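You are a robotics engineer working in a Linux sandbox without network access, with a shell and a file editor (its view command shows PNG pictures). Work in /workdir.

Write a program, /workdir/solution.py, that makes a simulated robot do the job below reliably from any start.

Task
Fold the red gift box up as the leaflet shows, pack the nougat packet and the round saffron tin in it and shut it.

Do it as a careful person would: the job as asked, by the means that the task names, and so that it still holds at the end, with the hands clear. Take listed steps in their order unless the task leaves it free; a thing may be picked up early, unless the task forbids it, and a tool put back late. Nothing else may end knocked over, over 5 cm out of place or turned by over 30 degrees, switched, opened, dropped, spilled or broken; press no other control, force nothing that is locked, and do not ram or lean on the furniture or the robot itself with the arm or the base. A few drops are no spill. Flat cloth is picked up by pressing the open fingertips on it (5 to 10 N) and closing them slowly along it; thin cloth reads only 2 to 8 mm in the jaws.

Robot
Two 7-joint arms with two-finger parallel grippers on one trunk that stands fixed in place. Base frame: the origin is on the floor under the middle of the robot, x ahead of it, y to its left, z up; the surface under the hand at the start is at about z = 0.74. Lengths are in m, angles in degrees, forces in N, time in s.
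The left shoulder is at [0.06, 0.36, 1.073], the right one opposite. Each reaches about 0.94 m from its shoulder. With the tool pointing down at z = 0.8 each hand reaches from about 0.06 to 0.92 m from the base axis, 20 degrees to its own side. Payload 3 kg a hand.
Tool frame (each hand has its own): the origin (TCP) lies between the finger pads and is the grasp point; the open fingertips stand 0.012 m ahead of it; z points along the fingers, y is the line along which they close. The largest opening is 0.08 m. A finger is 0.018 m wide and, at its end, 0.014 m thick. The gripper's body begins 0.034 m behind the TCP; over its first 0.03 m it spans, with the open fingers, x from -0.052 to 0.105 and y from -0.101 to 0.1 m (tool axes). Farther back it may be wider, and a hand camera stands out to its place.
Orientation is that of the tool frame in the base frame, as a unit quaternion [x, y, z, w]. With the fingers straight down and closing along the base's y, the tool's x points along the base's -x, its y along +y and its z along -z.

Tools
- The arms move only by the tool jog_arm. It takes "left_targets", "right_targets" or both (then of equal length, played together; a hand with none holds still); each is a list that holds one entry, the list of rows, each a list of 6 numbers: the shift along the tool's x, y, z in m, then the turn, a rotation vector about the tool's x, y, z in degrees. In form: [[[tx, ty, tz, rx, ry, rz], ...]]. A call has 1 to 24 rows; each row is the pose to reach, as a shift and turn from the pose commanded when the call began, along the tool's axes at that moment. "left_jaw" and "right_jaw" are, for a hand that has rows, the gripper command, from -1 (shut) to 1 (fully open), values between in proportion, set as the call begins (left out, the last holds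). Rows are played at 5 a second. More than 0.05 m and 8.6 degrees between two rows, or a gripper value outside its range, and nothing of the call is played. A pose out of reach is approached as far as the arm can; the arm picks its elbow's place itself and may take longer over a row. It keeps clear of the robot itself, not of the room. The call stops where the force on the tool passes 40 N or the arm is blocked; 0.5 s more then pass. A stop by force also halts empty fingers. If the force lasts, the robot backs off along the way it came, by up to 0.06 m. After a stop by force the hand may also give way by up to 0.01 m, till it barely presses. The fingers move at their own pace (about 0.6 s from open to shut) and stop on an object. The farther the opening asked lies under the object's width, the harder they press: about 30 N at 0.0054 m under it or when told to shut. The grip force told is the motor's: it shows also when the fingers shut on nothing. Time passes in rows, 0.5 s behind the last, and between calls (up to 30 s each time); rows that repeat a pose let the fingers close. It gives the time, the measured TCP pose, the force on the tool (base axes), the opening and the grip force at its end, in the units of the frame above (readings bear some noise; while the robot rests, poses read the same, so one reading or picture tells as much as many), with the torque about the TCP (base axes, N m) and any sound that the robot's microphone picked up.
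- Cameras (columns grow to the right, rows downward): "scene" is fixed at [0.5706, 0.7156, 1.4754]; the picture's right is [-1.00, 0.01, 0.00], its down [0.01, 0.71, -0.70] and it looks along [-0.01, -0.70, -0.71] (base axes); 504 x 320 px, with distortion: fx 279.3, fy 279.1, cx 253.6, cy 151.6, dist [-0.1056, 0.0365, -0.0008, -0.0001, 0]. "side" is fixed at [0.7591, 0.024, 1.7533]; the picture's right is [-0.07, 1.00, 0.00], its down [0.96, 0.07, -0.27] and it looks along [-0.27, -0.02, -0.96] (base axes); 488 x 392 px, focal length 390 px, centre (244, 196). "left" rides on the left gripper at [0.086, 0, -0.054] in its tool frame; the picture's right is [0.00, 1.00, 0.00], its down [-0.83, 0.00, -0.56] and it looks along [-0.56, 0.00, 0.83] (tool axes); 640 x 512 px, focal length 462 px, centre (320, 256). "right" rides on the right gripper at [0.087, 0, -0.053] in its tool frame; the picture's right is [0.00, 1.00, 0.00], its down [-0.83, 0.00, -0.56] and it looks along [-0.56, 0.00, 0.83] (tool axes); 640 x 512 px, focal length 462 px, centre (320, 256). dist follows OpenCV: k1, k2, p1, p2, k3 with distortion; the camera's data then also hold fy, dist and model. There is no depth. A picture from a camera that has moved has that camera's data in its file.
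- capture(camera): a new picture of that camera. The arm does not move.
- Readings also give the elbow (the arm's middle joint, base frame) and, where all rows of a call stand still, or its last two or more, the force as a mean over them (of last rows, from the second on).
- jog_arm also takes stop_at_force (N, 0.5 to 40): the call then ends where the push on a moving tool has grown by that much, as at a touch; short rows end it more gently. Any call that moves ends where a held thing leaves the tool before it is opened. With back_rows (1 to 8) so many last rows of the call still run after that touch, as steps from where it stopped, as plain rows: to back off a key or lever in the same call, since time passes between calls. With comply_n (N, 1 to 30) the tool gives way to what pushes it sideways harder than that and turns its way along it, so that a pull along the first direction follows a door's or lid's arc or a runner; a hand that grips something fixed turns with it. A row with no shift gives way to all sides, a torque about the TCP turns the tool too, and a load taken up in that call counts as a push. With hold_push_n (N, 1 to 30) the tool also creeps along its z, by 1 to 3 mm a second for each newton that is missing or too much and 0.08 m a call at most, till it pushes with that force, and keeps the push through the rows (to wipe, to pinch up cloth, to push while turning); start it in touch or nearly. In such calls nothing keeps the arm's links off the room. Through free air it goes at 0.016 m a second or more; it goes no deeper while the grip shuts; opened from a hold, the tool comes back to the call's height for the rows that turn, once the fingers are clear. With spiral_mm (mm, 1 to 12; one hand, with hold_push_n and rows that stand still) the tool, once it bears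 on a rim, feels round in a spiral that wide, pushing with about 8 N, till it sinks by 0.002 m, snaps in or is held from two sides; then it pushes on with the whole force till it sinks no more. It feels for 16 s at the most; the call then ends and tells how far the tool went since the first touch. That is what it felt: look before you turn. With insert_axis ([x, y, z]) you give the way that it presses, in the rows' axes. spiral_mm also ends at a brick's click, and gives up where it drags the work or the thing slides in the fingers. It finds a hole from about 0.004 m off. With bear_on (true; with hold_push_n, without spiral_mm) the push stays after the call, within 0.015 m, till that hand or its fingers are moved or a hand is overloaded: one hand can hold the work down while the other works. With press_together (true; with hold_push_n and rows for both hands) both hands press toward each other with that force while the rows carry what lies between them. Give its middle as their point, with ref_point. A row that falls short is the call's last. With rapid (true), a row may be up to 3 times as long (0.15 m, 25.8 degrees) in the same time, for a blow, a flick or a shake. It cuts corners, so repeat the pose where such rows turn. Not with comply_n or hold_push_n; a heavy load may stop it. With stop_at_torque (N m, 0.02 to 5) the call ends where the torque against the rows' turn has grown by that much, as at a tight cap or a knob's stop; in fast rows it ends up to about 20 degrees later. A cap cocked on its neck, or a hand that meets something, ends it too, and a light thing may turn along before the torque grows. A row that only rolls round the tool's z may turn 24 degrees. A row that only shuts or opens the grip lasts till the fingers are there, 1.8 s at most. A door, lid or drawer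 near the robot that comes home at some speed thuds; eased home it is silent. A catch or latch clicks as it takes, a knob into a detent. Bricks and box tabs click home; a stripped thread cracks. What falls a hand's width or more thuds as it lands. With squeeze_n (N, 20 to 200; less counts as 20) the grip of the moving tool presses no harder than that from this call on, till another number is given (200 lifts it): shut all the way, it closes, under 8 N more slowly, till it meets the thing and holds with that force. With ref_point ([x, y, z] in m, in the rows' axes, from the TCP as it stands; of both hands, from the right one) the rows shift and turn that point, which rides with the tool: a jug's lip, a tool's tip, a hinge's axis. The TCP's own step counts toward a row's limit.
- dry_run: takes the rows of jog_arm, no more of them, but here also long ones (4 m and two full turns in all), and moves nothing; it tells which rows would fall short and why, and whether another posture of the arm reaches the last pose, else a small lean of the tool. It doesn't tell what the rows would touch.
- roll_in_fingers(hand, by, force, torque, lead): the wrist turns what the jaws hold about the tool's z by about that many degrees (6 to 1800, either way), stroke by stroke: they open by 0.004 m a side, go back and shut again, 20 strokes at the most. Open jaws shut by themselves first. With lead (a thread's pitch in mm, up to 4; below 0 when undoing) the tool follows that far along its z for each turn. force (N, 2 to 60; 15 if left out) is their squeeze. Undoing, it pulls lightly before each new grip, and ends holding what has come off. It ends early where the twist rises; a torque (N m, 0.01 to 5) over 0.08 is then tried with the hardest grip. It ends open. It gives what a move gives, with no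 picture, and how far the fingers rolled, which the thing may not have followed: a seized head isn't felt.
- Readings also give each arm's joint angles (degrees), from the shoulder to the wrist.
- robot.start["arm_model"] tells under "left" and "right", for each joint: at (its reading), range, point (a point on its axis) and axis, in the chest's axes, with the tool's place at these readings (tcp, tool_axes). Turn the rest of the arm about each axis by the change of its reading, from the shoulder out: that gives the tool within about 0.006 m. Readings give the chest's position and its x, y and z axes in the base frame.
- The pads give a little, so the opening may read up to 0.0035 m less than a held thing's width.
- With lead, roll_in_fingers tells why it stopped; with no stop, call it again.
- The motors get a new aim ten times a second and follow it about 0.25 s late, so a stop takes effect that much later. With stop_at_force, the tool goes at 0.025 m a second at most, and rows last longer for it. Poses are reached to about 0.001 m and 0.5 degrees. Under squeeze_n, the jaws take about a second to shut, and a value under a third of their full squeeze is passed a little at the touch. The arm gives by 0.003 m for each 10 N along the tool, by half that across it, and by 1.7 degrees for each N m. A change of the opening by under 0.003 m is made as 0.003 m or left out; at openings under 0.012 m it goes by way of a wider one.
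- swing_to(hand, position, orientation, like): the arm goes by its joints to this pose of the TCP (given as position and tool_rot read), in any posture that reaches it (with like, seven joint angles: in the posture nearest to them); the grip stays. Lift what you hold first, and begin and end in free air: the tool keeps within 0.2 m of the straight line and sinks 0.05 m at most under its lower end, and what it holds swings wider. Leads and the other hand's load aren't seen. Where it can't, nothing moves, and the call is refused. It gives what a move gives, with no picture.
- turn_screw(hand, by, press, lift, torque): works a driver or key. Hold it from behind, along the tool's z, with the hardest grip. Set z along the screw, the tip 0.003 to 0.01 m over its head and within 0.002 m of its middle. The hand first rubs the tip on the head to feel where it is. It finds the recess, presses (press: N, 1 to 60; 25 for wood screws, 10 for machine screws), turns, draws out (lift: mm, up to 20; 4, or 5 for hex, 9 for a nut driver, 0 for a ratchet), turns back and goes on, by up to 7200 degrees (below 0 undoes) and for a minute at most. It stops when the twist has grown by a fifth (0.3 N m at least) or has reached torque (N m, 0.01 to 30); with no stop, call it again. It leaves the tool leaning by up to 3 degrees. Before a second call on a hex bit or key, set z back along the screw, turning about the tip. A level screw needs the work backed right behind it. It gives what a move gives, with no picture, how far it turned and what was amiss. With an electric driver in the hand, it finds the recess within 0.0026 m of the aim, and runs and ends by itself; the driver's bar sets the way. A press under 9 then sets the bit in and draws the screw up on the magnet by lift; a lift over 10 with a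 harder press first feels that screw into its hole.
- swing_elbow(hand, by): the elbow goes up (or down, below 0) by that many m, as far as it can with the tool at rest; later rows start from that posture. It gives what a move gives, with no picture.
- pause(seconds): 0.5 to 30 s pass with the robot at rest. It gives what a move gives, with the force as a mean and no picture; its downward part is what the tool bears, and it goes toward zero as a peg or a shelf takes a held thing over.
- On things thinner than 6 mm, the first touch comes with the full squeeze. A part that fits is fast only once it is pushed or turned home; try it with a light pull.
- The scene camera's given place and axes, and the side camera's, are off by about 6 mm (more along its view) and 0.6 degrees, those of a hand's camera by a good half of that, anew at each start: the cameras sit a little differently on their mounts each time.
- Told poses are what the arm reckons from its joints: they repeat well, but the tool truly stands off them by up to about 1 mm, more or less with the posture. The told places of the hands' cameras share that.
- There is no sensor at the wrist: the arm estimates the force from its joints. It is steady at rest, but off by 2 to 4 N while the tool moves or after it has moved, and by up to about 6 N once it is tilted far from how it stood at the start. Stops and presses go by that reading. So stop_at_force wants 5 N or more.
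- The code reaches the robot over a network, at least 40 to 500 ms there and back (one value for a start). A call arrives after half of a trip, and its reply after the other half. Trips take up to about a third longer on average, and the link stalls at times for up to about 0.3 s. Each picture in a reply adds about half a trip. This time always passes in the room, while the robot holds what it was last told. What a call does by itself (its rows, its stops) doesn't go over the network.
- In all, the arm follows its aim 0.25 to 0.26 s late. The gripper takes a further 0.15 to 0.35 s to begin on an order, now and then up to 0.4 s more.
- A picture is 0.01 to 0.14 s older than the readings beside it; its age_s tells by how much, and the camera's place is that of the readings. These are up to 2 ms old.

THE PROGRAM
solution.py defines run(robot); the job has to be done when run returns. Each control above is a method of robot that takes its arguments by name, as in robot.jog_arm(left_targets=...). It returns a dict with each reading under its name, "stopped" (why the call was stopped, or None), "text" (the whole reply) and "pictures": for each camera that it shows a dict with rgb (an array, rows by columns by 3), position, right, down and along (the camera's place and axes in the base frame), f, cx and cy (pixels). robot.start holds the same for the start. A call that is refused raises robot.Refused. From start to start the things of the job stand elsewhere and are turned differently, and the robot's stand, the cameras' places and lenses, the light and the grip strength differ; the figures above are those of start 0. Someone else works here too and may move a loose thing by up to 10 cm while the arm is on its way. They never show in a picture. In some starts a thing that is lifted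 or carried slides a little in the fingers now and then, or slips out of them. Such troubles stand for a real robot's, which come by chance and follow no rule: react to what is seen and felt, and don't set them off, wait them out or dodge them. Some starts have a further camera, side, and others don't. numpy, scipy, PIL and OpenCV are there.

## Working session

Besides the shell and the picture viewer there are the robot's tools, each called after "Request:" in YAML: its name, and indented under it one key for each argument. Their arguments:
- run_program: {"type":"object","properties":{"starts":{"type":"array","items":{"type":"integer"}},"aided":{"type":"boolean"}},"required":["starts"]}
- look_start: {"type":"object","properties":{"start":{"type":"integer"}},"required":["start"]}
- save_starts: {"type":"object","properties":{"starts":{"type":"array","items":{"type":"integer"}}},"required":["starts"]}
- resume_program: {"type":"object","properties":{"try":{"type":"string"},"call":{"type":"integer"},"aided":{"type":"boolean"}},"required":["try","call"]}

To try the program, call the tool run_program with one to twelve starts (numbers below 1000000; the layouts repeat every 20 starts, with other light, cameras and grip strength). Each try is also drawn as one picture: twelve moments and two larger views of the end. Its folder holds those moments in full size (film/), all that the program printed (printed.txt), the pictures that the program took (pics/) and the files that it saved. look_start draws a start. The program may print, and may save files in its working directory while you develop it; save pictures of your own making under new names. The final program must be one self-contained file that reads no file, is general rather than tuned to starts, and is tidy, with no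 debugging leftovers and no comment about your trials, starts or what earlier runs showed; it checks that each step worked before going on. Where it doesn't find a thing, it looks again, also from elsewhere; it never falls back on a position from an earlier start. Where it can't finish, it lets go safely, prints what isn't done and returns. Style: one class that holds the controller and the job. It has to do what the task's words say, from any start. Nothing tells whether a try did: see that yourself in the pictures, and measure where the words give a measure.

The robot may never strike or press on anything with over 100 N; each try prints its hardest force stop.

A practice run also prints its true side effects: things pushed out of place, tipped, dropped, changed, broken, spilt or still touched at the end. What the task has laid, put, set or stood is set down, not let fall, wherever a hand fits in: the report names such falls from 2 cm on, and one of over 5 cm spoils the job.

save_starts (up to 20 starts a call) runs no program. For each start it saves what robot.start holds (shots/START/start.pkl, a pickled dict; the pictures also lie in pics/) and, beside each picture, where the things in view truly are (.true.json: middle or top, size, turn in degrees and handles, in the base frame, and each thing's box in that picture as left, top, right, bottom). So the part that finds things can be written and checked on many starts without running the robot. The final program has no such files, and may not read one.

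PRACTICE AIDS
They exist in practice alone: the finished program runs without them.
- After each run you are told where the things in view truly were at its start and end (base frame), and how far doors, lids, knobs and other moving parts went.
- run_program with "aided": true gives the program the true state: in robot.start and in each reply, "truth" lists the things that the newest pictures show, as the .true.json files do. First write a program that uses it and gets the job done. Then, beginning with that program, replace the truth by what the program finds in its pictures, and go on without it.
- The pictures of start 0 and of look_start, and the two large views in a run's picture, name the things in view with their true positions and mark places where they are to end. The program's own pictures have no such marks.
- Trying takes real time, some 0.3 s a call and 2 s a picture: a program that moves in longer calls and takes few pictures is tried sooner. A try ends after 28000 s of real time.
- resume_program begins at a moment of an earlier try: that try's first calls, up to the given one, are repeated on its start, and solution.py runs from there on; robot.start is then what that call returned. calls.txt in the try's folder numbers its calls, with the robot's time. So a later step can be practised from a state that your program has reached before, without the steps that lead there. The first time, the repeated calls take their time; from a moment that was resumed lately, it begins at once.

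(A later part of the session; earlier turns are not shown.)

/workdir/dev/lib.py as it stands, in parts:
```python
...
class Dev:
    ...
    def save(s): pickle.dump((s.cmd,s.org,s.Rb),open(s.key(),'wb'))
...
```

```bash
cd /workdir; cat src/h_pack.py src/i_lid.py src/j_job.py; cat dev/h.py; cat dev/lg.sh dev/l2.sh tmp/ed.py; ls runs | tail -5; ls runs/098*
```

```text
    # ---- Packing ----

    def find_gift(self, gift):
        """Looks down on the table beside the box, from one place after another."""
        for x, y in ((470, -190), (600, -170), (520, -360), (370, -200), (500, -20)):
            self.go(RIGHT, (np.array([x, y, 330.0]), fingers_down(180, -20)), jaw=68)
            contrast, place = self.spot(*self.look(RIGHT), gift, (x - 20, y), 250, (BOARD / 2,))
            if contrast > 0.1:
                return place
        raise Trouble(f"the {gift.name} is not to be seen")

    def sight_gift(self, gift, near, floors):
        """Place of a gift under the right hand, with the view that shows it."""
        view, = self.look(RIGHT)
        contrast, place = self.spot(view, gift, near, 40, floors)
        if contrast < gift.contrast:
            raise Trouble(f"the {gift.name} is no longer where it was")
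        return place, view

    def take_gift(self, gift):
        def over(z):
            return self.pose((gift.off_middle, 0, floor + 9 + z), fingers_down(0, 5), frame=place)

        place, floor = self.find_gift(gift), BOARD
        self.go(RIGHT, over(150), over(90))
        place, view = self.sight_gift(gift, place, np.arange(0, 13, 1.5))
        beside = to_base(place, grid(range(-20, 21, 5), (-36, 36), BOARD / 2))
        floor = BOARD * (1 - self.sample(view, view["mat"], beside).mean())
        self.go(RIGHT, over(60), over(32))
        place, _ = self.sight_gift(gift, place, floor + np.arange(-3, 4, 1.5))
        self.go(RIGHT, over(28))
        self.go(RIGHT, over(0), stop_at_force=8)
        self.set_jaw(RIGHT, 0, rows=6, squeeze_n=20)
        self.go(RIGHT, over(35), step=20, carrying=True)
        if not self.holds(gift):
            raise Slipped(f"the {gift.name} is not between the fingers")

    def holds(self, gift):
        return abs(self.opening(RIGHT) - gift.width) < 5

    def put_gift(self, gift):
        x, y = np.subtract(gift.slot, (0, gift.off_middle))

        def tips(x, y, z):
            return self.pose((x, y, z), about_y(gift.roll) @ fingers_down(-90, 5))

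        self.go(RIGHT, tips(245, -25, 65), tips(170, -25, 95), tips(x, y - 10, 95), tips(x, y, 80),
                tips(x, y, gift.tips_z + 22), step=25, carrying=True)
        with suppress(Stopped):
            self.go(RIGHT, tips(x, y, gift.tips_z), stop_at_force=8, carrying=True)
        self.set_jaw(RIGHT, self.opening(RIGHT) + 4.5, rows=4)
        self.go(RIGHT, tips(x, y, 75), step=20)

    def locate_box(self):
        """Finds the folded box by its foot, looking again from higher up where that is needed."""
        known = self.box
        for corner in ((105, -85, 135), (140, -100, 260)):
            self.go(RIGHT, self.pose(corner, fingers_down(-45), frame=known))
            views = self.look(RIGHT)
            match, self.box = self.search(views, FOOT, FOOT[:3], known[2] + np.arange(-45, 46, 3))
            if match > 0.5 and self.fit_box(views, FOOT_EDGES, 0.5) > 25:
                return
        raise Trouble("the box is not to be seen")

    def return_box(self):
        """Slides the box back to its place for packing if it has been pushed away from there."""
        off = np.subtract(self.box, FOR_PACKING)
        if np.hypot(*off[:2]) > 20 or abs(off[2]) > 8:
            self.go(RIGHT, self.pose((200, -60, 200), fingers_down(-90)))
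            self.rise(LEFT, 270)
            self.go(LEFT, self.at_front_wall(LEFT, -70, 270, 170))
            self.pinch_front(LEFT)
            self.slide_by_front(FOR_PACKING)
            self.release_front(LEFT)

    def packed(self, gift):
        """Whether the right hand, looking in over the front wall, sees a gift on the box's floor."""
        self.go(RIGHT, self.pose((0, -25, 130), fingers_down(-90, -5)))
        contrast, place = self.spot(*self.look(RIGHT), gift, self.box, 80, np.arange(CARD, 25, 2))
        x, y, _ = to_frame(self.box, at_height(place[:2], 0))
        return contrast > gift.contrast and abs(x) < 62 and abs(y) < 36

    def set_down(self, gift):
        """Lowers a gift that the right hand holds onto whatever is under it, and leaves it there."""
        if self.holds(gift):
            with suppress(Stopped):
                self.go(RIGHT, self.shifted(RIGHT, (0, 0, 18 - self.aim[RIGHT][0][2])), stop_at_force=8)
            self.set_jaw(RIGHT, gift.width + 5, rows=4)
        self.rise(RIGHT, 190)

    def pack(self, gift):
        for _ in range(6):
            try:
                self.take_gift(gift)
                self.put_gift(gift)
            except Trouble as trouble:
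                print(f"Looking again: {trouble}")
                self.set_down(gift)
            self.locate_box()
            self.return_box()
            if self.packed(gift):
                return
        raise Trouble(f"the {gift.name} does not get into the box")

    # ---- The lid ----

    def fold_wing(self, hand):
        """The rear finger sweeps a wing forward, then both fingers crease it against the lid."""
        rotation = mirrored(hand, 0, 55)

        def sweeping(angle, radius, gap=0):
            c, s = cos_sin(angle)
            off = 1 + gap
            return self.pose((hand * (78 + radius * c + off * s), 55 - radius * s + off * c, 121), rotation,
                             (-9, hand * (24 + np.interp(angle, (70, 110), (THICK, 0))), TIP))

        def tips(x, y, z=121):
            return self.pose((hand * x, y, z), rotation, (-9, 0, TIP))

        self.go(hand, self.pose((hand * 230, -20, 150), rotation), jaw=48)
        self.set_elbow(hand)
        self.go(hand, self.pose((hand * 220, 105, 130), rotation), sweeping(0, 75, 14), sweeping(0, 36, 14))
        self.go(hand, *[sweeping(angle, np.interp(angle, (0, 65, 135), (36, 42, 34)))
                        for angle in range(0, 136, 15)], step=10)
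        for jaw in (32, 22, 10):
            self.go(hand, *[tips(54, 56.5 - jaw / 2)] * 2, jaw=jaw, squeeze_n=20)
        self.wait(5)
        self.go(hand, tips(54, 51.5), tips(54, 50), tips(60, 46), tips(100, 46, 131), jaw=40, step=8)
        self.go(hand, self.pose((hand * 170, 20, 170), rotation))

    def wing_folded(self, hand):
        self.go(hand, self.pose((hand * 150, -40, 240), mirrored(hand, 0, 10)))
        return self.bare(hand, grid(hand * np.arange(102, 123, 4), 54, range(115, 141, 5)))

    def fold_wings(self):
        def fold(hand):
            self.insist(hand, partial(self.fold_wing, hand), partial(self.wing_folded, hand),
                        "a wing of the lid does not stay folded")

        self.pinch_front(RIGHT)
        fold(LEFT)
        self.hold_rim(LEFT)
        self.release_front(RIGHT)
        fold(RIGHT)

    @staticmethod
    def on_tuck(lid, tuck, distance):
        """Point of the tuck flap, for the lid's angle from upright and the flap's angle to the lid."""
        (c1, s1), (c2, s2) = cos_sin(lid), cos_sin(lid + tuck)
        return np.array([10, 56.5 - 110 * s1 - distance * s2, 63 + 110 * c1 + distance * c2])

    def fold_tuck(self):
        """Bends the tuck flap forward between the fingers, then creases it with the palm."""
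        def gripping(lid, tuck, distance=35):
            return self.pose(self.on_tuck(lid, tuck, distance), about_x(lid + tuck) @ fingers_down(0),
                             (0, 0, 0))

        def palming(lid, tuck, shift=(0, 0, 0)):
            return self.pose(self.on_tuck(lid, tuck, 54) + shift,
                             about_x(max(0, lid + tuck - 90)) @ fingers_down(0), (0, 40, -34))

        self.go(RIGHT, self.pose((170, 20, 270), fingers_down(0, 25)), gripping(0, 0, 85), gripping(0, 0),
                jaw=60)
        self.set_jaw(RIGHT, 20, rows=2)
        self.set_jaw(RIGHT, 0, rows=4, squeeze_n=20)
        if not self.holds_card(RIGHT):
            raise Trouble("the tuck flap is not between the fingers")
        self.go(RIGHT, *[gripping(-tuck / 4, tuck) for tuck in (10, 20, 30, 40, *[50] * 10)])
        self.go(RIGHT, *[gripping(-12.5, 50)] * 3, palming(-3, 25, (0, -22, 15)), jaw=80)
        self.go(RIGHT, palming(-5, 35), palming(-8, 50), palming(-14, 70), palming(-18, 90),
                palming(-20, 108), palming(-20, 125), step=10)
        self.wait(5)
        self.go(RIGHT, palming(-15, 105), palming(-8, 80), palming(-8, 80, (0, 0, 65)), step=15)

    def tuck_folded(self):
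        """Whether the right hand sees the tuck flap reach forward from the top of the lid."""
        self.go(RIGHT, self.pose((10, 70, 235), fingers_down(0)), jaw=56)
        flap = np.array([self.on_tuck(-10, 71, distance) for distance in range(22, 41, 3)])
        card, _ = self.shows(*self.look(RIGHT), flap + grid(range(-72, -63, 2), 0, 0))
        return card.mean() > 0.5

    def close_lid(self):
        """Wedges lid and tuck flap between the fingers and leads the flap in behind the front wall."""
        def rear_tip(point, jaw, roll=0):
            return self.pose(point, about_x(roll) @ fingers_down(0), (0, -jaw / 2, TIP))

        def astride(lid):
            roll = max(lid - 31, 0)
            behind, before = np.tan(np.radians([lid - roll, 62 - lid + roll]))
            depth = 28 / (behind + before)
            off = about_x(roll) @ (0, 1 + depth * behind, -depth)
            return rear_tip(self.on_tuck(lid, 0, 0) + off, 30, roll)

        def on_lid(lid, jaw, roll=0):
            return rear_tip(self.on_tuck(lid, 0, -27) + (0, 0, 1), jaw, roll)

        self.go(RIGHT, rear_tip((10, 95, 225), 46, -12), jaw=46)
        self.go(RIGHT, rear_tip((10, 95, 162), 46, -12), step=8)
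        self.go(RIGHT, *[rear_tip((10, 77, 162), 30, -12)] * 3, jaw=30, squeeze_n=20)
        self.go(RIGHT, *[astride(lid) for lid in (0, 7)], step=6)
        self.stop_pressing(LEFT)
        self.go(RIGHT, *[astride(lid) for lid in (15, 23, 31, 40, 49, 58, 66)], step=8)
        self.go(RIGHT, on_lid(68, 30, 24), on_lid(71, 30, 14), step=4, turn=5)
        self.go(RIGHT, *[on_lid(73, 46, 6)] * 2, on_lid(76, 46), jaw=46)
        self.go(RIGHT, *[on_lid(lid, 46) for lid in (80, 84, 87, 89)], step=2)
        self.go(RIGHT, self.shifted(RIGHT, (0, 0, 60)), step=8)

    def press_lid_home(self):
        def over(z):
            return self.pose((10, -36, 64 + z), fingers_down(0))

        self.go(RIGHT, over(70), over(10), jaw=0, step=15)
        self.press(RIGHT, over, 13)
        self.wait(4)
        self.go(RIGHT, over(10), over(65), step=20)

    def is_shut(self):
        """Whether no card stands up over the box's top or out before its front wall."""
        self.rise(RIGHT, 200)
        self.locate_box()
        self.go(RIGHT, self.pose((120, -75, 180), fingers_down(0, 15)), jaw=80)
        view, = self.look(RIGHT)
        above = grid(-78, range(-50, -9, 5), range(74, 85, 5))
        before = grid(range(-50, 51, 10), range(-71, -64, 3), (15, 25))
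        return all(self.shows(view, points)[0].mean() < 0.15 for points in (above, before))

    def shut_box(self):
        self.insist(RIGHT, self.fold_tuck, self.tuck_folded, "the tuck flap does not stay folded")
        self.close_lid()
        self.insist(RIGHT, self.press_lid_home, self.is_shut, "the lid does not stay shut")

    # ---- The job ----

    def fold_long_walls(self):
        self.fold_front_wall()
        self.raise_back_wall()
        self.crease_back_wall()

    def fold_all_ears(self):
        self.turn_for_ears()
        self.fold_ears(LEFT)
        self.fold_ears(RIGHT)
        self.straighten_walls()

    def clear_hands(self):
        """Lets go of whatever card the hands hold and lifts them off the box."""
        for hand in NAME:
            with suppress(Trouble, self.robot.Refused):
                self.set_jaw(hand, self.opening(hand) + 30, rows=4)
                self.rise(hand, 250)

    def work(self):
        steps = (("bring the flat box within reach", self.fetch_blank),
                 ("fold up the front and the back wall", self.fold_long_walls),
                 ("fold in the ears", self.fold_all_ears),
                 ("fold and lock the left wall", self.fold_left_wall),
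                 ("fold and lock the right wall", self.fold_right_wall),
                 ("pack the nougat packet", partial(self.pack, NOUGAT)),
                 ("pack the saffron tin", partial(self.pack, TIN)),
                 ("fold the wings of the lid", self.fold_wings),
                 ("shut the lid", self.shut_box))
        for number, (_, step) in enumerate(steps):
            try:
                step()
            except (Trouble, self.robot.Refused) as trouble:
                print(f"Stopped: {trouble}. Not done: {'; '.join(what for what, _ in steps[number:])}.")
                break
        else:
            print("The box is folded, packed and shut.")
        self.clear_hands()


def run(robot):
    GiftBoxJob(robot).work()
"""Practice harness: logs the job against the truth, saves states for resuming."""
import sys,pickle,glob,os,time,traceback
sys.path.insert(0,'/workdir')
import numpy as np
import job
from job import *
np.set_printoptions(precision=1,suppress=True,linewidth=220)
SHORT={'front wall':'F','back wall':'B','lid':'lid','tuck flap':'tuck','left front ear':'LFe','right front ear':'RFe','left back ear':'LBe','right back ear':'RBe','left outer wall':'Lo','left wall top':'Lt','left inner wall':'Li','right outer wall':'Ro','right wall top':'Rt','right inner wall':'Ri','left lid wing':'Lw','right lid wing':'Rw'}
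class Spy:
    def __init__(s,r): s.r=r; s.start=r.start; s.n=0; s.truth={}; s.now={}; s.Refused=r.Refused; s.see(r.start); s.worst=[999,0,0]
    def see(s,r):
        if 'truth' in r: s.now={t['name']:t for t in r['truth']}; s.truth.update(s.now)
    def __getattr__(s,k):
        f=getattr(s.r,k)
        def g(**a):
            r=f(**a); s.n+=1; s.see(r); s.after(k,a,r); return r
        return g
class Dev(GiftBoxJob):
    verbose=True
    def __init__(s,robot,resume=None,at=None,box=None):
        spy=Spy(robot); spy.after=s.after; s.said=None; s.out=open('log.txt','w')
        if resume:
            st=pickle.load(open('/workdir/runs/%03d_start%d/state_%03d.pkl'%resume,'rb')); s.__dict__.update(st); s.robot=spy; spy.n=at or resume[2]
            if at: s.reading=robot.start; s.aim={h:s.measured(h) for h in NAME}; s.box=box or s.box
        else: super().__init__(spy)
    def log(s,*a): print(*a,file=s.out,flush=True)
    def say(s,*a): s.log(*a); print(*a)
    def state(s):
        b=s.robot.truth.get('red gift box'); o=''
        if b and s.box is not None:
            e=to_frame(s.box,np.array(b['centre'])*1000-TABLE); o='[%+.0f %+.0f %+.0f%s] '%(e[0],e[1],wrapped(b['yaw']-s.box[2]),' tilt%d'%b['tilt'] if b['tilt'] else '')
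        for k,v in SHORT.items():
            t=s.robot.truth.get('red gift box '+k)
            if t and abs(t['now'])>2.5: o+='%s=%.0f '%(v,t['now'])
        for k in('nougat packet','round saffron tin'):
            t=s.robot.truth.get(k)
            if t and s.box is not None and getattr(s,'items',0): o+='%s%s%s '%(k[:3],to_frame(s.box,np.array(t['centre'])*1000-TABLE).round().astype(int),'tilt%d'%t['tilt'] if t.get('tilt') else '')
        return o
    def find_gift(s,g): s.items=1; return super().find_gift(g)
    def spot(s,v,g,*a):
        r=super().spot(v,g,*a); t=s.robot.truth.get('round saffron tin' if g is TIN or g.name==TIN.name else g.name)
        s.log('   spot %.2f'%r[0],np.array(r[1]),t and np.array(t['centre'][:2])*1000-r[1][:2]); return r
    def after(s,k,a,r):
        f=sys._getframe(2); names=[]
        while f and len(names)<3:
            if f.f_code.co_filename.endswith('job.py') and f.f_code.co_name not in('move','go','set_jaw','look','wait','<listcomp>'): names.append('%s:%d'%(f.f_code.co_name,f.f_lineno))
            f=f.f_back
        o='#%d %s %s'%(s.robot.n,k[:5],names[0] if names else '')
        if k=='capture': o+=' '+a['camera']
        else:
            s.reading=r
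            for h in NAME:
                if NAME[h]+'_targets' in a or a.get('hand')==NAME[h]:
                    q=r[NAME[h]+'_joint angles']; F=s.force(h) if s.box is not None else np.zeros(3)
                    o+=' | %s p%s F%s w%.0f q4 %.0f q6 %.0f q7 %.0f'%(NAME[h][0],to_frame(s.box or (0,0,0),s.measured(h)[0]).round().astype(int),F.round().astype(int),s.opening(h),q[3],q[5],q[6])
            for l in r['text'].split('\n'):
                if not l.startswith(('t:','left_','right_','chest','left joints','right joints','stops so far')): o+='\n   >> '+l[:250]
            if r['stopped'] and 'left the tool' not in r['stopped']: print('STOP',s.robot.n,names,r['stopped'][:90])
        st=s.state()
        if st!=s.said: o+='\n      '+st
        s.said=st; s.log(o)
    def mark(s,tag):
        pickle.dump({k:v for k,v in s.__dict__.items() if k not in('robot','out')},open('state_%03d.pkl'%s.robot.n,'wb'))
        (s.say if tag=='end' else s.log)('== %d t%.0f %s %s'%(s.robot.n,s.reading['t'],tag,s.state()))
    def fit_box(s,*a,**k):
        n=super().fit_box(*a,**k); s.log('   fit',n,np.array(s.box),s.state()[:14],*['%s %s'%(c[0],np.r_[e[:3],e[3:]*10]) for c,e in s.mount_error.items() if k.get('calibrate')]); return n
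    def search(s,*a):
        r=super().search(*a); s.log('   match %.2f'%r[0]); return r
    def feel_edge(s,hand,finger,outward,expected):
        r=super().feel_edge(hand,finger,outward,expected); s.log('   felt %+.1f low %.1f'%(r[0]-expected,r[1]),s.state()[:14]); return r
    def shows(s,v,P):
        r=super().shows(v,P); s.log('   shows card %.2f mat %.2f edge %.2f'%(r[0].mean(),r[1].mean(),(1-r[0]-r[1]).max(axis=0).mean())); return r
    def whole(s,skip=0):
        ok=s.steps(*['fetch_blank','fold_front_wall','raise_back_wall','crease_back_wall','turn_for_ears',('fold_ears',LEFT),('fold_ears',RIGHT),'straighten_walls','fold_left_wall','fold_right_wall',('pack',NOUGAT),('pack',TIN),'fold_wings','shut_box'][skip:])
        s.clear_hands(); s.mark('end')
    fine=()
    def move(s,ways,**k):
        f=sys._getframe(1)
        while f.f_code.co_name in('go','set_jaw'): f=f.f_back
        if f.f_code.co_name not in s.fine: return super().move(ways,**k)
        for ps in zip(*ways.values()): super().move({h:[p] for h,p in zip(ways,ps)},**k)
    def steps(s,*steps):
        for st in steps:
            name,*args=st if isinstance(st,tuple) else (st,)
            try: getattr(s,name)(*args)
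            except Trouble as e: s.say('TROUBLE',name,e); return False
            s.mark(name+''.join(' %s'%(getattr(a,'name',a),) for a in args))
        return True
#!/bin/bash
# lg.sh RUN_START FROM TO [grep -v pattern]
r=${1%%_*}; s=${1#*_}
sed -E 's/jog_a //; s/ q4 [-0-9]+ q6 [-0-9]+ q7 [-0-9]+//g; s/LFe=(89|9[01]) RFe=(89|9[01]) LBe=90 RBe=90 Lo=90 Lt=(89|9[01]) Li=(89|9[01]) Ro=90 Rt=(89|9[01]) Ri=(89|9[01])//; s/F=(89|9[01]) B=(89|9[01])//' /workdir/runs/$(printf %03d $r)_start$s/log.txt | paste -sd' ' | sed 's/  */ /g; s/ #/\n#/g; s/ == [^#]*/\n/g' | awk -v a=$2 -v b=$3 '{n=substr($1,2)+0} n>=a&&n<=b' | grep -v -E "${4:-zzzz}" | sed -E 's/ \| / /g; s/\[ /[/g; s/captu //' | cut -c1-${W:-150}
#!/bin/bash
W=${W:-260} /workdir/dev/lg.sh "$@" | sed -E 's/nou\[[^]]*\](tilt[0-9]+)? ?//; s/rou\[[^]]*\](tilt[0-9]+)?//; s/LFe=[0-9]+ RFe=[0-9]+ LBe=[0-9]+ RBe=[0-9]+ Lo=[0-9]+ Lt=[0-9]+ Li=[0-9]+ Ro=[0-9]+ Rt=[0-9]+ Ri=[0-9]+//; s/ +/ /g' | cut -c1-160
def sub(f,a,b):
    s=open('/workdir/src/'+f).read(); assert s.count(a)==1,(f,a,s.count(a)); open('/workdir/src/'+f,'w').write(s.replace(a,b))
def between(f,a,b,new):
    s=open('/workdir/src/'+f).read(); i=s.index(a); j=s.index(b,i) if b else len(s); open('/workdir/src/'+f,'w').write(s[:i]+new+s[j:])
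098_start3
098_start5
098_start6
098_start8
098_start9
runs/098_start0:
calls.txt
film
film.png
log.txt
pics
printed.txt
solution.py
state_061.pkl
state_082.pkl
state_112.pkl
state_119.pkl
state_129.pkl
state_156.pkl
state_183.pkl
state_195.pkl
state_247.pkl
state_299.pkl
state_323.pkl
state_346.pkl
state_382.pkl
state_415.pkl
state_419.pkl

runs/098_start15:
calls.txt
film
film.png
log.txt
pics
printed.txt
solution.py
state_121.pkl
state_144.pkl
state_176.pkl
state_183.pkl
state_193.pkl
state_219.pkl
state_246.pkl
state_258.pkl
state_311.pkl
state_368.pkl
state_391.pkl
state_430.pkl
state_466.pkl
state_499.pkl
state_503.pkl

runs/098_start17:
calls.txt
film
film.png
log.txt
pics
printed.txt
solution.py
state_131.pkl
state_152.pkl
state_182.pkl
state_189.pkl
state_200.pkl
state_226.pkl
state_253.pkl
state_265.pkl
state_315.pkl
state_391.pkl

runs/098_start3:
calls.txt
film
film.png
log.txt
pics
printed.txt
solution.py
state_091.pkl
state_115.pkl
state_146.pkl
state_153.pkl
state_163.pkl
state_189.pkl
state_216.pkl
state_228.pkl
state_275.pkl
state_332.pkl
state_444.pkl

runs/098_start5:
calls.txt
film
film.png
log.txt
pics
printed.txt
solution.py
state_315.pkl

runs/098_start6:
calls.txt
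film
film.png
log.txt
pics
printed.txt
solution.py
state_091.pkl
state_113.pkl
state_142.pkl
state_149.pkl
state_159.pkl
state_186.pkl
state_213.pkl
state_225.pkl
state_276.pkl
state_334.pkl
state_358.pkl
state_402.pkl
state_438.pkl
state_472.pkl
state_476.pkl

runs/098_start8:
calls.txt
film
film.png
log.txt
pics
printed.txt
solution.py
state_314.pkl

runs/098_start9:
calls.txt
film
film.png
log.txt
pics
printed.txt
solution.py
state_239.pkl
state_260.pkl
state_292.pkl
state_299.pkl
state_310.pkl
state_337.pkl
state_364.pkl
state_376.pkl
state_424.pkl
state_475.pkl
state_499.pkl
state_522.pkl
state_558.pkl
state_592.pkl
state_596.pkl
```

```bash
cd /workdir; W=330 dev/lg.sh 98_17 315 391 'captu|pause'
```

```text
#315 swing swing:257 l p[-170 -40 152] F[0 0 -1] w24
#316 pinch_front:632 l p[-44 -64 49] F[0 1 0] w40
#317 pinch_front:634 l p[-45 -56 50] F[0 -1 -1] w16
#318 pinch_front:635 l p[-45 -57 49] F[0 -1 -1] w10
#319 pinch_front:636 l p[-45 -56 50] F[0 0 0] w2
#320 pinch_front:637 l p[-45 -56 50] F[-1 -2 5] w2
#321 release_front:642 r p[170 -70 130] F[1 1 0] w28
#322 slide:650 l p[-83 -114 50] F[0 0 -1] w2 r p[131 -101 130] F[2 2 2] w28 [-47 -54 +7] tuck=3 LFe=90 RFe=93 LBe=90 RBe=90 Lo=90 Lt=91 Li=89
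#323 slide_by_front:657 l p[-45 -56 50] F[0 -1 4] w2 [-1 -1 +0] tuck=3 LFe=90 RFe=93 LBe=90 RBe=90 Lo=90 Lt=91 Li=89
#324 swing set_elbow:270 l p[-44 -56 50] F[0 0 5] w2 [-0 -1 +0] tuck=3 LFe=90 RFe=93 LBe=90 RBe=90 Lo=90 Lt=91 Li=89
#325 fold_side_wall:894 r p[233 -20 142] F[-1 0 -1] w0
#329 fold_side_wall:896 r p[234 -20 72] F[1 0 0] w0 [+1 +0 -0] tuck=3 LFe=90 RFe=93 LBe=90 RBe=90 Lo=90 Lt=91 Li=89
#330 feel_edge:663 r p[237 -21 18] F[0 -1 0] w0
#331 feel_mat:286 r p[238 -20 12] F[-2 0 -1] w0
#332 feel_edge:665 r p[233 -20 13] F[1 1 -1] w0
#333 feel_edge:668 r p[232 -20 14] F[2 1 -2] w0
#334 feel_edge:668 r p[231 -20 14] F[-1 1 -1] w0
#335 feel_edge:668 r p[230 -20 14] F[-1 1 -1] w0
#336 feel_edge:668 r p[229 -20 14] F[-1 1 -1] w0
#337 feel_edge:668 r p[228 -20 14] F[2 1 0] w0 [-0 +0 -0] tuck=3 LFe=90 RFe=93 LBe=90 RBe=90 Lo=90 Lt=91 Li=89
#338 feel_edge:668 r p[228 -20 14] F[4 1 0] w0
#339 feel_edge:668 r p[228 -19 14] F[4 1 0] w0
#340 feel_edge:668 r p[227 -19 14] F[5 1 0] w0 [-1 +1 -0] tuck=3 LFe=90 RFe=93 LBe=90 RBe=90 Lo=90 Lt=91 Li=89
#341 feel_edge:668 r p[227 -19 14] F[6 1 1] w0 felt -0.3 low 0.1 [-1 +1 -0] F=9
#342 lift_edge:698 r p[210 -21 50] F[-1 2 -1] w0 [-0 +0 -0] tuck=3 LFe=90 RFe=93 LBe=90 RBe=90 Lo=90 Lt=91 Li=89
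#343 lift_edge:700 r p[232 -20 13] F[1 1 0] w0
#344 lift_edge:703 r p[227 -19 13] F[5 0 -2] w0 [-1 +1 -0] tuck=3 LFe=90 RFe=93 LBe=90 RBe=90 Lo=90 Lt=91 Li=89
#345 lift_edge:705 r p[176 -21 66] F[-1 1 0] w0 [-1 +1 -0] tuck=3 LFe=90 RFe=93 LBe=90 RBe=90 Lo=90 Lt=91 Li=89 Rt=8 Ri=72
#348 fold_side_wall:902 r p[140 -4 102] F[0 1 -1] w0 [-0 +0 -0] tuck=3 LFe=90 RFe=93 LBe=90 RBe=90 Lo=90 Lt=91 Li=89 Ro=30 Rt=9 Ri=69
#349 fold_side_wall:902 r p[133 -4 108] F[0 1 -1] w14 [-0 +0 -0] tuck=3 LFe=90 RFe=93 LBe=90 RBe=90 Lo=90 Lt=91 Li=89 Ro=10 Ri=37
#350 fold_side_wall:902 r p[121 -4 113] F[-1 1 0] w28
#351 fold_side_wall:902 r p[104 -3 110] F[-1 -1 0] w42
#352 fold_side_wall:902 r p[78 -3 79] F[1 2 0] w52
#353 fold_side_wall:906 r p[63 -3 70] F[1 0 0] w52
#354 fold_side_wall:906 r p[67 -3 51] F[0 2 -1] w44
#355 fold_side_wall:906 r p[71 -3 40] F[0 2 1] w32
#356 fold_side_wall:906 r p[77 -3 35] F[0 -2 -2] w22
#357 fold_side_wall:906 r p[81 -3 34] F[-1 1 0] w13
#358 click_tabs:875 r p[84 -3 34] F[-1 1 -1] w9
#359 click_tabs:873 r p[83 -1 16] F[0 2 15] w9 [-0 +0 -0] tuck=3 LFe=90 RFe=94 LBe=90 RBe=90 Lo=90 Lt=91 Li=89 Ro=9 Ri=37
#360 click_tabs:873 r p[81 0 16] F[0 -2 27] w9 [-0 +0 -0] tuck=3 LFe=90 RFe=96 LBe=90 RBe=92 Lo=90 Lt=91 Li=89 Ro=8 Ri=37
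#361 click_tabs:873 r p[80 0 16] F[-1 -1 27] w9 [-1 -1 -0] tuck=3 LFe=90 RFe=96 LBe=90 RBe=92 Lo=90 Lt=91 Li=89 Ro=8 Ri=37
#362 click_tabs:875 r p[81 0 16] F[-1 1 26] w7 [-1 -1 -0] tuck=3 LFe=90 RFe=95 LBe=90 RBe=92 Lo=90 Lt=90 Li=89 Ro=9 Ri=37
#363 click_tabs:873 r p[83 0 16] F[-1 3 14] w7 [-1 -1 -0] tuck=3 LFe=90 RFe=93 LBe=90 RBe=90 Lo=90 Lt=90 Li=89 Ro=9 Ri=37
#364 click_tabs:873 r p[81 0 16] F[2 -1 28] w6 [-1 -1 -0] tuck=3 LFe=90 RFe=94 LBe=90 RBe=90 Lo=90 Lt=90 Li=89 Ro=9 Ri=37
#365 click_tabs:873 r p[81 0 16] F[1 -1 28] w6
#366 click_tabs:875 r p[81 0 16] F[1 -1 28] w6 [-1 -1 -0] tuck=3 LFe=90 RFe=94 LBe=90 RBe=91 Lo=90 Lt=90 Li=89 Ro=9 Ri=37
#367 click_tabs:873 r p[83 0 16] F[-1 5 14] w6 [-1 -1 -0] tuck=3 LFe=90 RFe=92 LBe=90 RBe=89 Lo=90 Lt=90 Li=89 Ro=9 Ri=37
#368 click_tabs:873 r p[82 0 16] F[0 1 26] w7 [-1 -1 -0] tuck=3 LFe=90 RFe=94 LBe=90 RBe=90 Lo=90 Lt=90 Li=89 Ro=9 Ri=37
#369 click_tabs:873 r p[81 0 16] F[2 0 28] w7 [-1 -1 -0] tuck=3 LFe=90 RFe=94 LBe=90 RBe=91 Lo=90 Lt=90 Li=89 Ro=9 Ri=37
#370 click_tabs:875 r p[81 0 16] F[2 0 28] w7
#371 click_tabs:873 r p[83 0 16] F[-2 4 15] w6 [-1 -1 -0] tuck=3 LFe=90 RFe=93 LBe=90 RBe=89 Lo=90 Lt=90 Li=89 Ro=9 Ri=37
#372 click_tabs:873 r p[81 0 16] F[2 -1 29] w6 [-1 -1 -0] tuck=3 LFe=90 RFe=94 LBe=90 RBe=91 Lo=90 Lt=90 Li=89 Ro=9 Ri=37
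#373 click_tabs:873 r p[81 0 16] F[2 -1 29] w7
#374 click_tabs:875 r p[81 0 16] F[2 -1 29] w7
#375 click_tabs:873 r p[83 0 16] F[-1 3 15] w6 [-1 -1 -0] tuck=3 LFe=90 RFe=93 LBe=90 RBe=89 Lo=90 Lt=90 Li=89 Ro=9 Ri=37
#376 click_tabs:873 r p[81 0 16] F[0 2 27] w6 [-1 -1 -0] tuck=3 LFe=90 RFe=94 LBe=90 RBe=91 Lo=90 Lt=90 Li=89 Ro=9 Ri=37
#377 click_tabs:873 r p[81 0 16] F[0 1 29] w6
#378 click_tabs:875 r p[81 0 16] F[0 1 29] w6
#379 click_tabs:873 r p[82 0 16] F[-1 4 15] w7 [-1 -1 -0] tuck=3 LFe=90 RFe=93 LBe=90 RBe=90 Lo=90 Lt=90 Li=89 Ro=9 Ri=37
#380 click_tabs:873 r p[81 0 16] F[2 0 28] w6 [-1 -1 -0] tuck=3 LFe=90 RFe=94 LBe=90 RBe=91 Lo=90 Lt=90 Li=89 Ro=9 Ri=37
#381 click_tabs:873 r p[81 0 16] F[2 0 28] w6
#382 click_tabs:875 r p[81 0 16] F[2 0 28] w6
#383 click_tabs:873 r p[82 0 16] F[-2 4 14] w7 [-1 -1 -0] tuck=3 LFe=90 RFe=93 LBe=90 RBe=90 Lo=90 Lt=90 Li=89 Ro=9 Ri=37
#384 click_tabs:873 r p[82 0 16] F[1 2 28] w6 [-1 -1 -0] tuck=3 LFe=90 RFe=94 LBe=90 RBe=90 Lo=90 Lt=90 Li=89 Ro=9 Ri=37
#385 click_tabs:873 r p[81 0 16] F[1 2 28] w6
#386 fold_side_wall:909 r p[84 -3 103] F[0 0 -1] w24 [+0 -1 -0] tuck=3 LFe=90 RFe=92 LBe=90 RBe=90 Lo=90 Lt=90 Li=89 Ro=9 Ri=37
#387 swing swing:257 r p[170 -40 153] F[-1 0 -1] w24 [+0 -1 -0] tuck=3 LFe=90 RFe=92 LBe=90 RBe=90 Lo=90 Lt=90 Li=89 Ro=9 Ri=36 TROUBLE fold_right_wall the tabs of a side wall do not click in
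#388 clear_hands:1178 l p[-44 -56 50] F[0 -1 -1] w32
#389 rise:292 l p[-45 -56 250] F[0 0 -1] w32
#390 clear_hands:1178 r p[170 -40 152] F[0 -1 0] w55
#391 rise:292 r p[171 -40 250] F[0 1 -2] w55
```

```bash
cd /workdir; W=250 dev/lg.sh 98_3 332 360; ls runs/098_start3/pics | tail -30
```

```text
#332 release_front:642 l p[-170 -69 129] F[0 0 0] w28 [-0 -2 +0] LFe=90 RFe=90 LBe=90 RBe=90 Lo=90 Lt=90 Li=90 Ro=90 Rt=93 Ri=86
#333 find_gift:935 r p[399 -19 329] F[2 1 0] w68 [-0 -2 +0] LFe=90 RFe=90 LBe=90 RBe=90 Lo=90 Lt=90 Li=90 Ro=90 Rt=93 Ri=86 nou[287 -13 19] rou[349 -87 18]
#334 pause find_gift:936
#335 find_gift:936 right spot 0.21 [477.6 -77. 126. ] [-0.6 0. ]
#336 take_gift:954 r p[278 -18 119] F[2 0 1] w68
#337 pause sight_gift:943
#338 sight_gift:943 right spot 0.33 [476.5 -77.4 126. ] [0.5 0.4]
#339 take_gift:958 r p[278 -20 62] F[-1 -1 2] w68 [-0 -2 +0] LFe=90 RFe=90 LBe=90 RBe=90 Lo=90 Lt=90 Li=90 Ro=90 Rt=93 Ri=86 nou[287 -13 19] rou[331 -63 18]
#340 pause sight_gift:943
#341 sight_gift:943 right spot 0.36 [477.5 -78.5 126. ] [-0.5 1.5]
#342 take_gift:960 r p[279 -19 58] F[1 0 2] w68
#343 take_gift:961 r p[279 -19 39] F[1 1 2] w68 >> stopped in row 1 (right hand): the force on the tool changed by as much as was asked; the commanded pose now lies on the row's line, as far along as the tool got
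#344 rise:292 r p[279 -19 190] F[4 0 0] w68
#345 locate_box:987 r p[105 -85 146] F[2 1 1] w68
#346 pause locate_box:988
#347 locate_box:988 right match 0.74 fit 67 [488.7 210.1 -90.4] [+0 -1 +0] F=9
#348 packed:1007 r p[0 -24 142] F[1 2 1] w68 [+0 -1 +0] LFe=90 RFe=90 LBe=90 RBe=90 Lo=90 Lt=90 Li=90 Ro=90 Rt=93 Ri=86 nou[287 -10 19] rou[332 -59 18]
#349 pause packed:1008
#350 packed:1008 right spot 0.05 [439.2 234.1 90. ] [37.8 -311.1]
#351 find_gift:935 r p[401 -17 329] F[2 1 3] w68
#352 pause find_gift:936
#353 find_gift:936 right spot 0.22 [477.6 -77. 126. ] [-0.6 0. ]
#354 take_gift:954 r p[278 -16 120] F[2 1 1] w68
#355 pause sight_gift:943
#356 sight_gift:943 right spot 0.33 [477.9 -79.5 126. ] [-0.9 2.5]
#357 take_gift:958 r p[281 -16 62] F[1 2 3] w68
#358 pause sight_gift:943
#359 sight_gift:943 right spot 0.36 [477.5 -79.2 126. ] [-0.5 2.2]
#360 take_gift:960 r p[280 -16 58] F[1 2 2] w68
438_right.json
438_right.png
442_right.json
442_right.png
445_right.json
445_right.png
451_right.json
451_right.png
454_right.json
454_right.png
457_right.json
457_right.png
460_right.json
460_right.png
464_right.json
464_right.png
470_right.json
470_right.png
473_right.json
473_right.png
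476_right.json
476_right.png
479_right.json
479_right.png
482_right.json
482_right.png
489_right.json
489_right.png
492_right.json
492_right.png
```

```bash
cd /workdir; ls runs/098_start3/pics | head -150 | tr '\n' ' '; grep -n "capture" runs/098_start3/calls.txt | sed -n '55,75p'
```

```text
000_left.json 000_left.png 000_right.json 000_right.png 000_scene.json 000_scene.png 000_side.json 000_side.png 002_left.json 002_left.png 003_right.json 003_right.png 004_scene.json 004_scene.png 008_left.json 008_left.png 009_right.json 009_right.png 012_left.json 012_left.png 013_right.json 013_right.png 017_left.json 017_left.png 018_right.json 018_right.png 022_left.json 022_left.png 023_right.json 023_right.png 027_left.json 027_left.png 028_right.json 028_right.png 044_left.json 044_left.png 046_right.json 046_right.png 047_scene.json 047_scene.png 052_left.json 052_left.png 053_right.json 053_right.png 057_left.json 057_left.png 058_right.json 058_right.png 062_left.json 062_left.png 063_right.json 063_right.png 067_left.json 067_left.png 068_right.json 068_right.png 071_left.json 071_left.png 072_right.json 072_right.png 083_left.json 083_left.png 084_right.json 084_right.png 085_scene.json 085_scene.png 088_left.json 088_left.png 089_right.json 089_right.png 093_left.json 093_left.png 094_right.json 094_right.png 098_left.json 098_left.png 099_right.json 099_right.png 109_left.json 109_left.png 110_right.json 110_right.png 134_right.json 134_right.png 147_left.json 147_left.png 148_right.json 148_right.png 166_left.json 166_left.png 183_left.json 183_left.png 200_left.json 200_left.png 201_right.json 201_right.png 209_left.json 209_left.png 210_right.json 210_right.png 218_left.json 218_left.png 219_right.json 219_right.png 229_left.json 229_left.png 230_right.json 230_right.png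 238_left.json 238_left.png 239_right.json 239_right.png 248_left.json 248_left.png 249_right.json 249_right.png 259_left.json 259_left.png 260_right.json 260_right.png 271_left.json 271_left.png 272_right.json 272_right.png 281_left.json 281_left.png 282_right.json 282_right.png 300_left.json 300_left.png 331_left.json 331_left.png 332_right.json 332_right.png 351_right.json 351_right.png 382_right.json 382_right.png 385_right.json 385_right.png 388_right.json 388_right.png 394_right.json 394_right.png 397_right.json 397_right.png 401_right.json 401_right.png 404_right.json 404_right.png 220:220 427.1 s capture
221:221 427.5 s capture
231:231 452.2 s capture
232:232 452.6 s capture
240:240 464.2 s capture
241:241 464.6 s capture
258:258 492.0 s capture
287:287 547.1 s capture
288:288 547.5 s capture
306:306 574.7 s capture
335:335 632.0 s capture
338:338 637.8 s capture
341:341 643.2 s capture
347:347 654.6 s capture
350:350 658.5 s capture
353:353 666.2 s capture
356:356 673.0 s capture
359:359 678.4 s capture
365:365 690.0 s capture
368:368 694.1 s capture
371:371 702.1 s capture
```

```bash
cd /workdir; python -c "
from PIL import Image
a=[Image.open('runs/098_start3/pics/%d_right.png'%n) for n in (382,385,388)]
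w=Image.new('RGB',(640*3,512))
for i,x in enumerate(a): w.paste(x,(640*i,0))
w.resize((1440,384)).save('tmp/o.png')"
```

```text
(no output)
```

View /workdir/tmp/o.png

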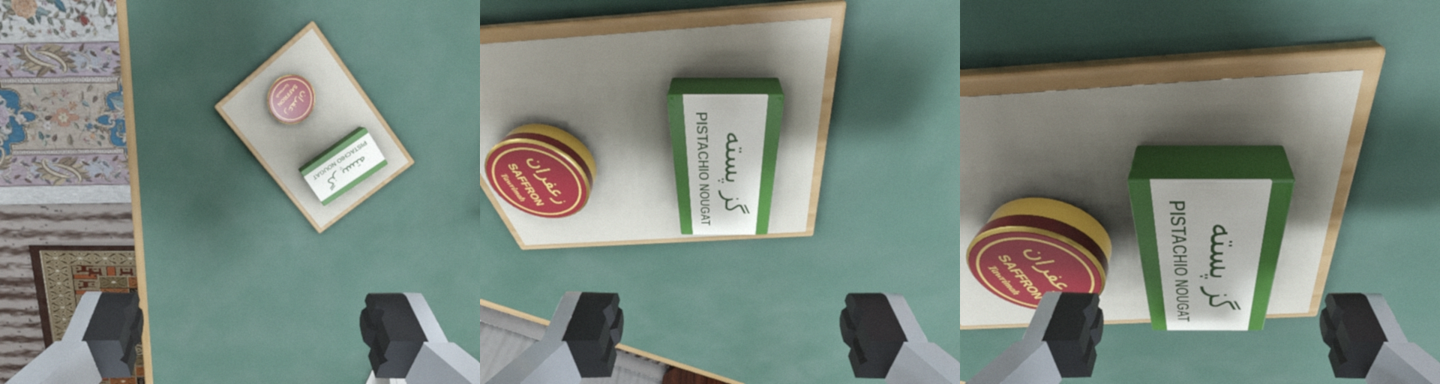

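```bash
cd /workdir; cat > tmp/sw.py <<'E'
import re,glob,sys,numpy as np
for f in sorted(sum([glob.glob('runs/%s_start*/log.txt'%r) for r in sys.argv[1:]],[])):
    L=open(f).read().split('\n#'); st={}; cur=[]; out={}
    for b in L:
        m=re.findall(r'\n      \[.*',b)
        if m: st=dict((k,int(v)) for k,v in re.findall(r'(\w+)=(-?\d+)',m[-1]))
        h=re.match(r'\d+ jog_a (fold_side_wall|roll_side_wall|curl_side_wall):(\d+) \| (\w) p\[ *(-?\d+) +(-?\d+) +(-?\d+)\] F\[ *(-?\d+) +(-?\d+) +(-?\d+)\] w(\d+)',b)
        if h:
            S=h.group(3).upper(); x,z,w=abs(int(h.group(4))),int(h.group(6)),int(h.group(10))
            if x>200 or w==24: continue
            o,t,i=[st.get(S+k,0) for k in 'oti']
            e=np.array([86,1.])+sum(l*np.array([np.cos(np.radians(a)),np.sin(np.radians(a))]) for l,a in((62,o),(4.6,o+t),(61.4,o+t+i)))
            bite=np.hypot(*(e-(x-14-w/2,z-12)))
            out.setdefault(S,[]).append('%d/%d/%d(%d)'%(o,t,i,bite))
    for S,v in out.items(): print(f[5:16].ljust(12),S,' '.join(x.ljust(13) for x in v[:10]))
E
python tmp/sw.py 097 098
```

```text
097_start1/  L 36/10/60(10)  44/10/62(9)   54/10/62(8)   68/10/63(8)   84/12/85(7)   90/12/91(4)   89/12/115(10) 89/11/134(13) 90/17/141(16) 90/39/132(19)
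097_start1/  R 36/9/61(11)   45/9/61(9)    55/9/62(8)    68/9/63(8)    84/11/86(7)   90/11/92(4)   89/10/116(8)  89/10/135(12) 90/15/142(14) 90/38/132(18)
097_start13  L 36/9/60(10)   44/10/62(9)   55/9/61(7)    68/9/63(8)    85/12/85(8)   90/12/91(4)   89/11/117(10) 89/10/134(12) 90/16/141(14) 90/36/132(17)
097_start13  R 0/0/0(187)    35/9/61(10)   43/9/62(7)    54/9/62(7)    67/9/65(7)    84/11/87(7)   90/11/94(6)   87/10/118(9)  89/10/136(14) 90/39/132(18)
097_start2/  L 35/10/60(10)  44/10/61(10)  55/9/62(10)   68/10/62(8)   85/12/86(8)   90/12/93(6)   89/11/117(10) 90/10/136(13) 90/17/141(16) 90/38/131(18)
097_start2/  R 0/0/0(187)    34/10/62(9)   44/9/62(8)    55/9/62(7)    67/10/65(7)   83/12/87(6)   90/12/92(5)   90/11/116(10) 89/10/135(13) 90/17/141(15)
097_start4/  L 37/10/58(12)  47/10/58(12)  58/9/57(11)   72/9/59(12)   88/13/82(11)  90/12/90(3)   90/12/114(9)  89/11/133(11) 90/20/139(15) 90/38/132(19)
097_start4/  R 0/0/0(186)    0/0/0(186)    36/9/60(11)   44/9/61(9)    55/9/59(8)    67/9/62(7)    82/11/85(4)   90/11/90(2)   90/11/115(8)  89/10/134(11)
097_start7/  L 36/9/60(11)   44/9/61(9)    56/9/61(9)    69/9/62(9)    85/11/86(8)   90/11/92(4)   90/10/117(10) 89/10/136(13) 90/16/142(16) 90/35/133(17)
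097_start7/  R 0/0/0(188)    0/0/0(188)    0/0/0(188)   
098_start0/  L 36/10/60(11)  44/10/61(8)   56/10/60(9)   68/10/62(8)   85/12/84(7)   90/12/92(5)   89/12/116(10) 89/11/133(12) 90/16/141(14) 90/36/133(18)
098_start0/  R 36/9/60(10)   45/9/61(10)   55/9/62(8)    67/9/63(6)    84/11/87(6)   90/11/93(5)   88/10/119(10) 89/10/135(13) 90/17/141(16) 90/39/131(19)
098_start15  L 35/10/60(10)  44/10/61(10)  55/10/61(8)   68/10/62(8)   85/12/86(8)   90/12/92(5)   89/11/117(11) 89/11/135(13) 90/18/141(16) 90/36/133(19)
098_start15  R 34/9/62(8)    41/10/66(6)   51/10/66(4)   64/10/69(4)   80/11/90(3)   90/11/94(6)   89/10/117(9)  89/10/135(13) 90/17/141(15) 90/36/133(18)
098_start17  L 37/9/61(12)   45/9/62(10)   57/9/61(11)   70/9/63(10)   87/11/86(10)  90/11/93(5)   89/10/116(8)  90/10/136(13) 90/16/142(16) 90/40/131(19)
098_start17  R 0/0/0(187)    30/9/69(3)    10/0/37(90)   10/0/37(109)  10/0/37(130)  10/0/37(155)  10/0/37(170)  10/0/37(163)  10/0/37(155)  10/0/37(145) 
098_start3/  L 37/9/60(12)   46/9/60(10)   57/9/60(10)   70/9/61(10)   88/12/84(11)  90/12/92(5)   90/11/116(9)  90/11/135(13) 90/19/140(17) 90/38/132(19)
098_start3/  R 0/0/0(187)    34/9/63(9)    43/9/63(7)    54/9/64(6)    65/9/66(4)    81/11/89(3)   90/10/94(5)   88/10/117(9)  89/10/135(13) 90/16/142(14)
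098_start6/  L 37/10/59(11)  44/10/61(8)   56/10/60(9)   69/10/61(9)   85/12/84(8)   90/12/90(3)   90/11/115(8)  89/11/133(12) 90/15/141(13) 90/36/132(17)
098_start6/  R 34/10/62(9)   42/10/64(7)   54/10/63(6)   67/10/64(7)   83/12/87(6)   90/11/93(5)   88/10/117(9)  89/10/135(14) 90/17/141(16) 90/36/132(17)
098_start9/  L 36/9/59(10)   45/10/60(10)  56/9/59(9)    69/10/62(9)   85/12/85(8)   90/12/93(6)   88/11/117(9)  89/11/133(12) 90/37/132(18)
098_start9/  R 34/9/63(8)    43/9/62(7)    54/9/63(6)    66/9/64(5)    82/11/87(5)   90/11/92(4)   88/10/117(9)  89/10/134(13) 90/17/141(16) 90/36/133(18)
```

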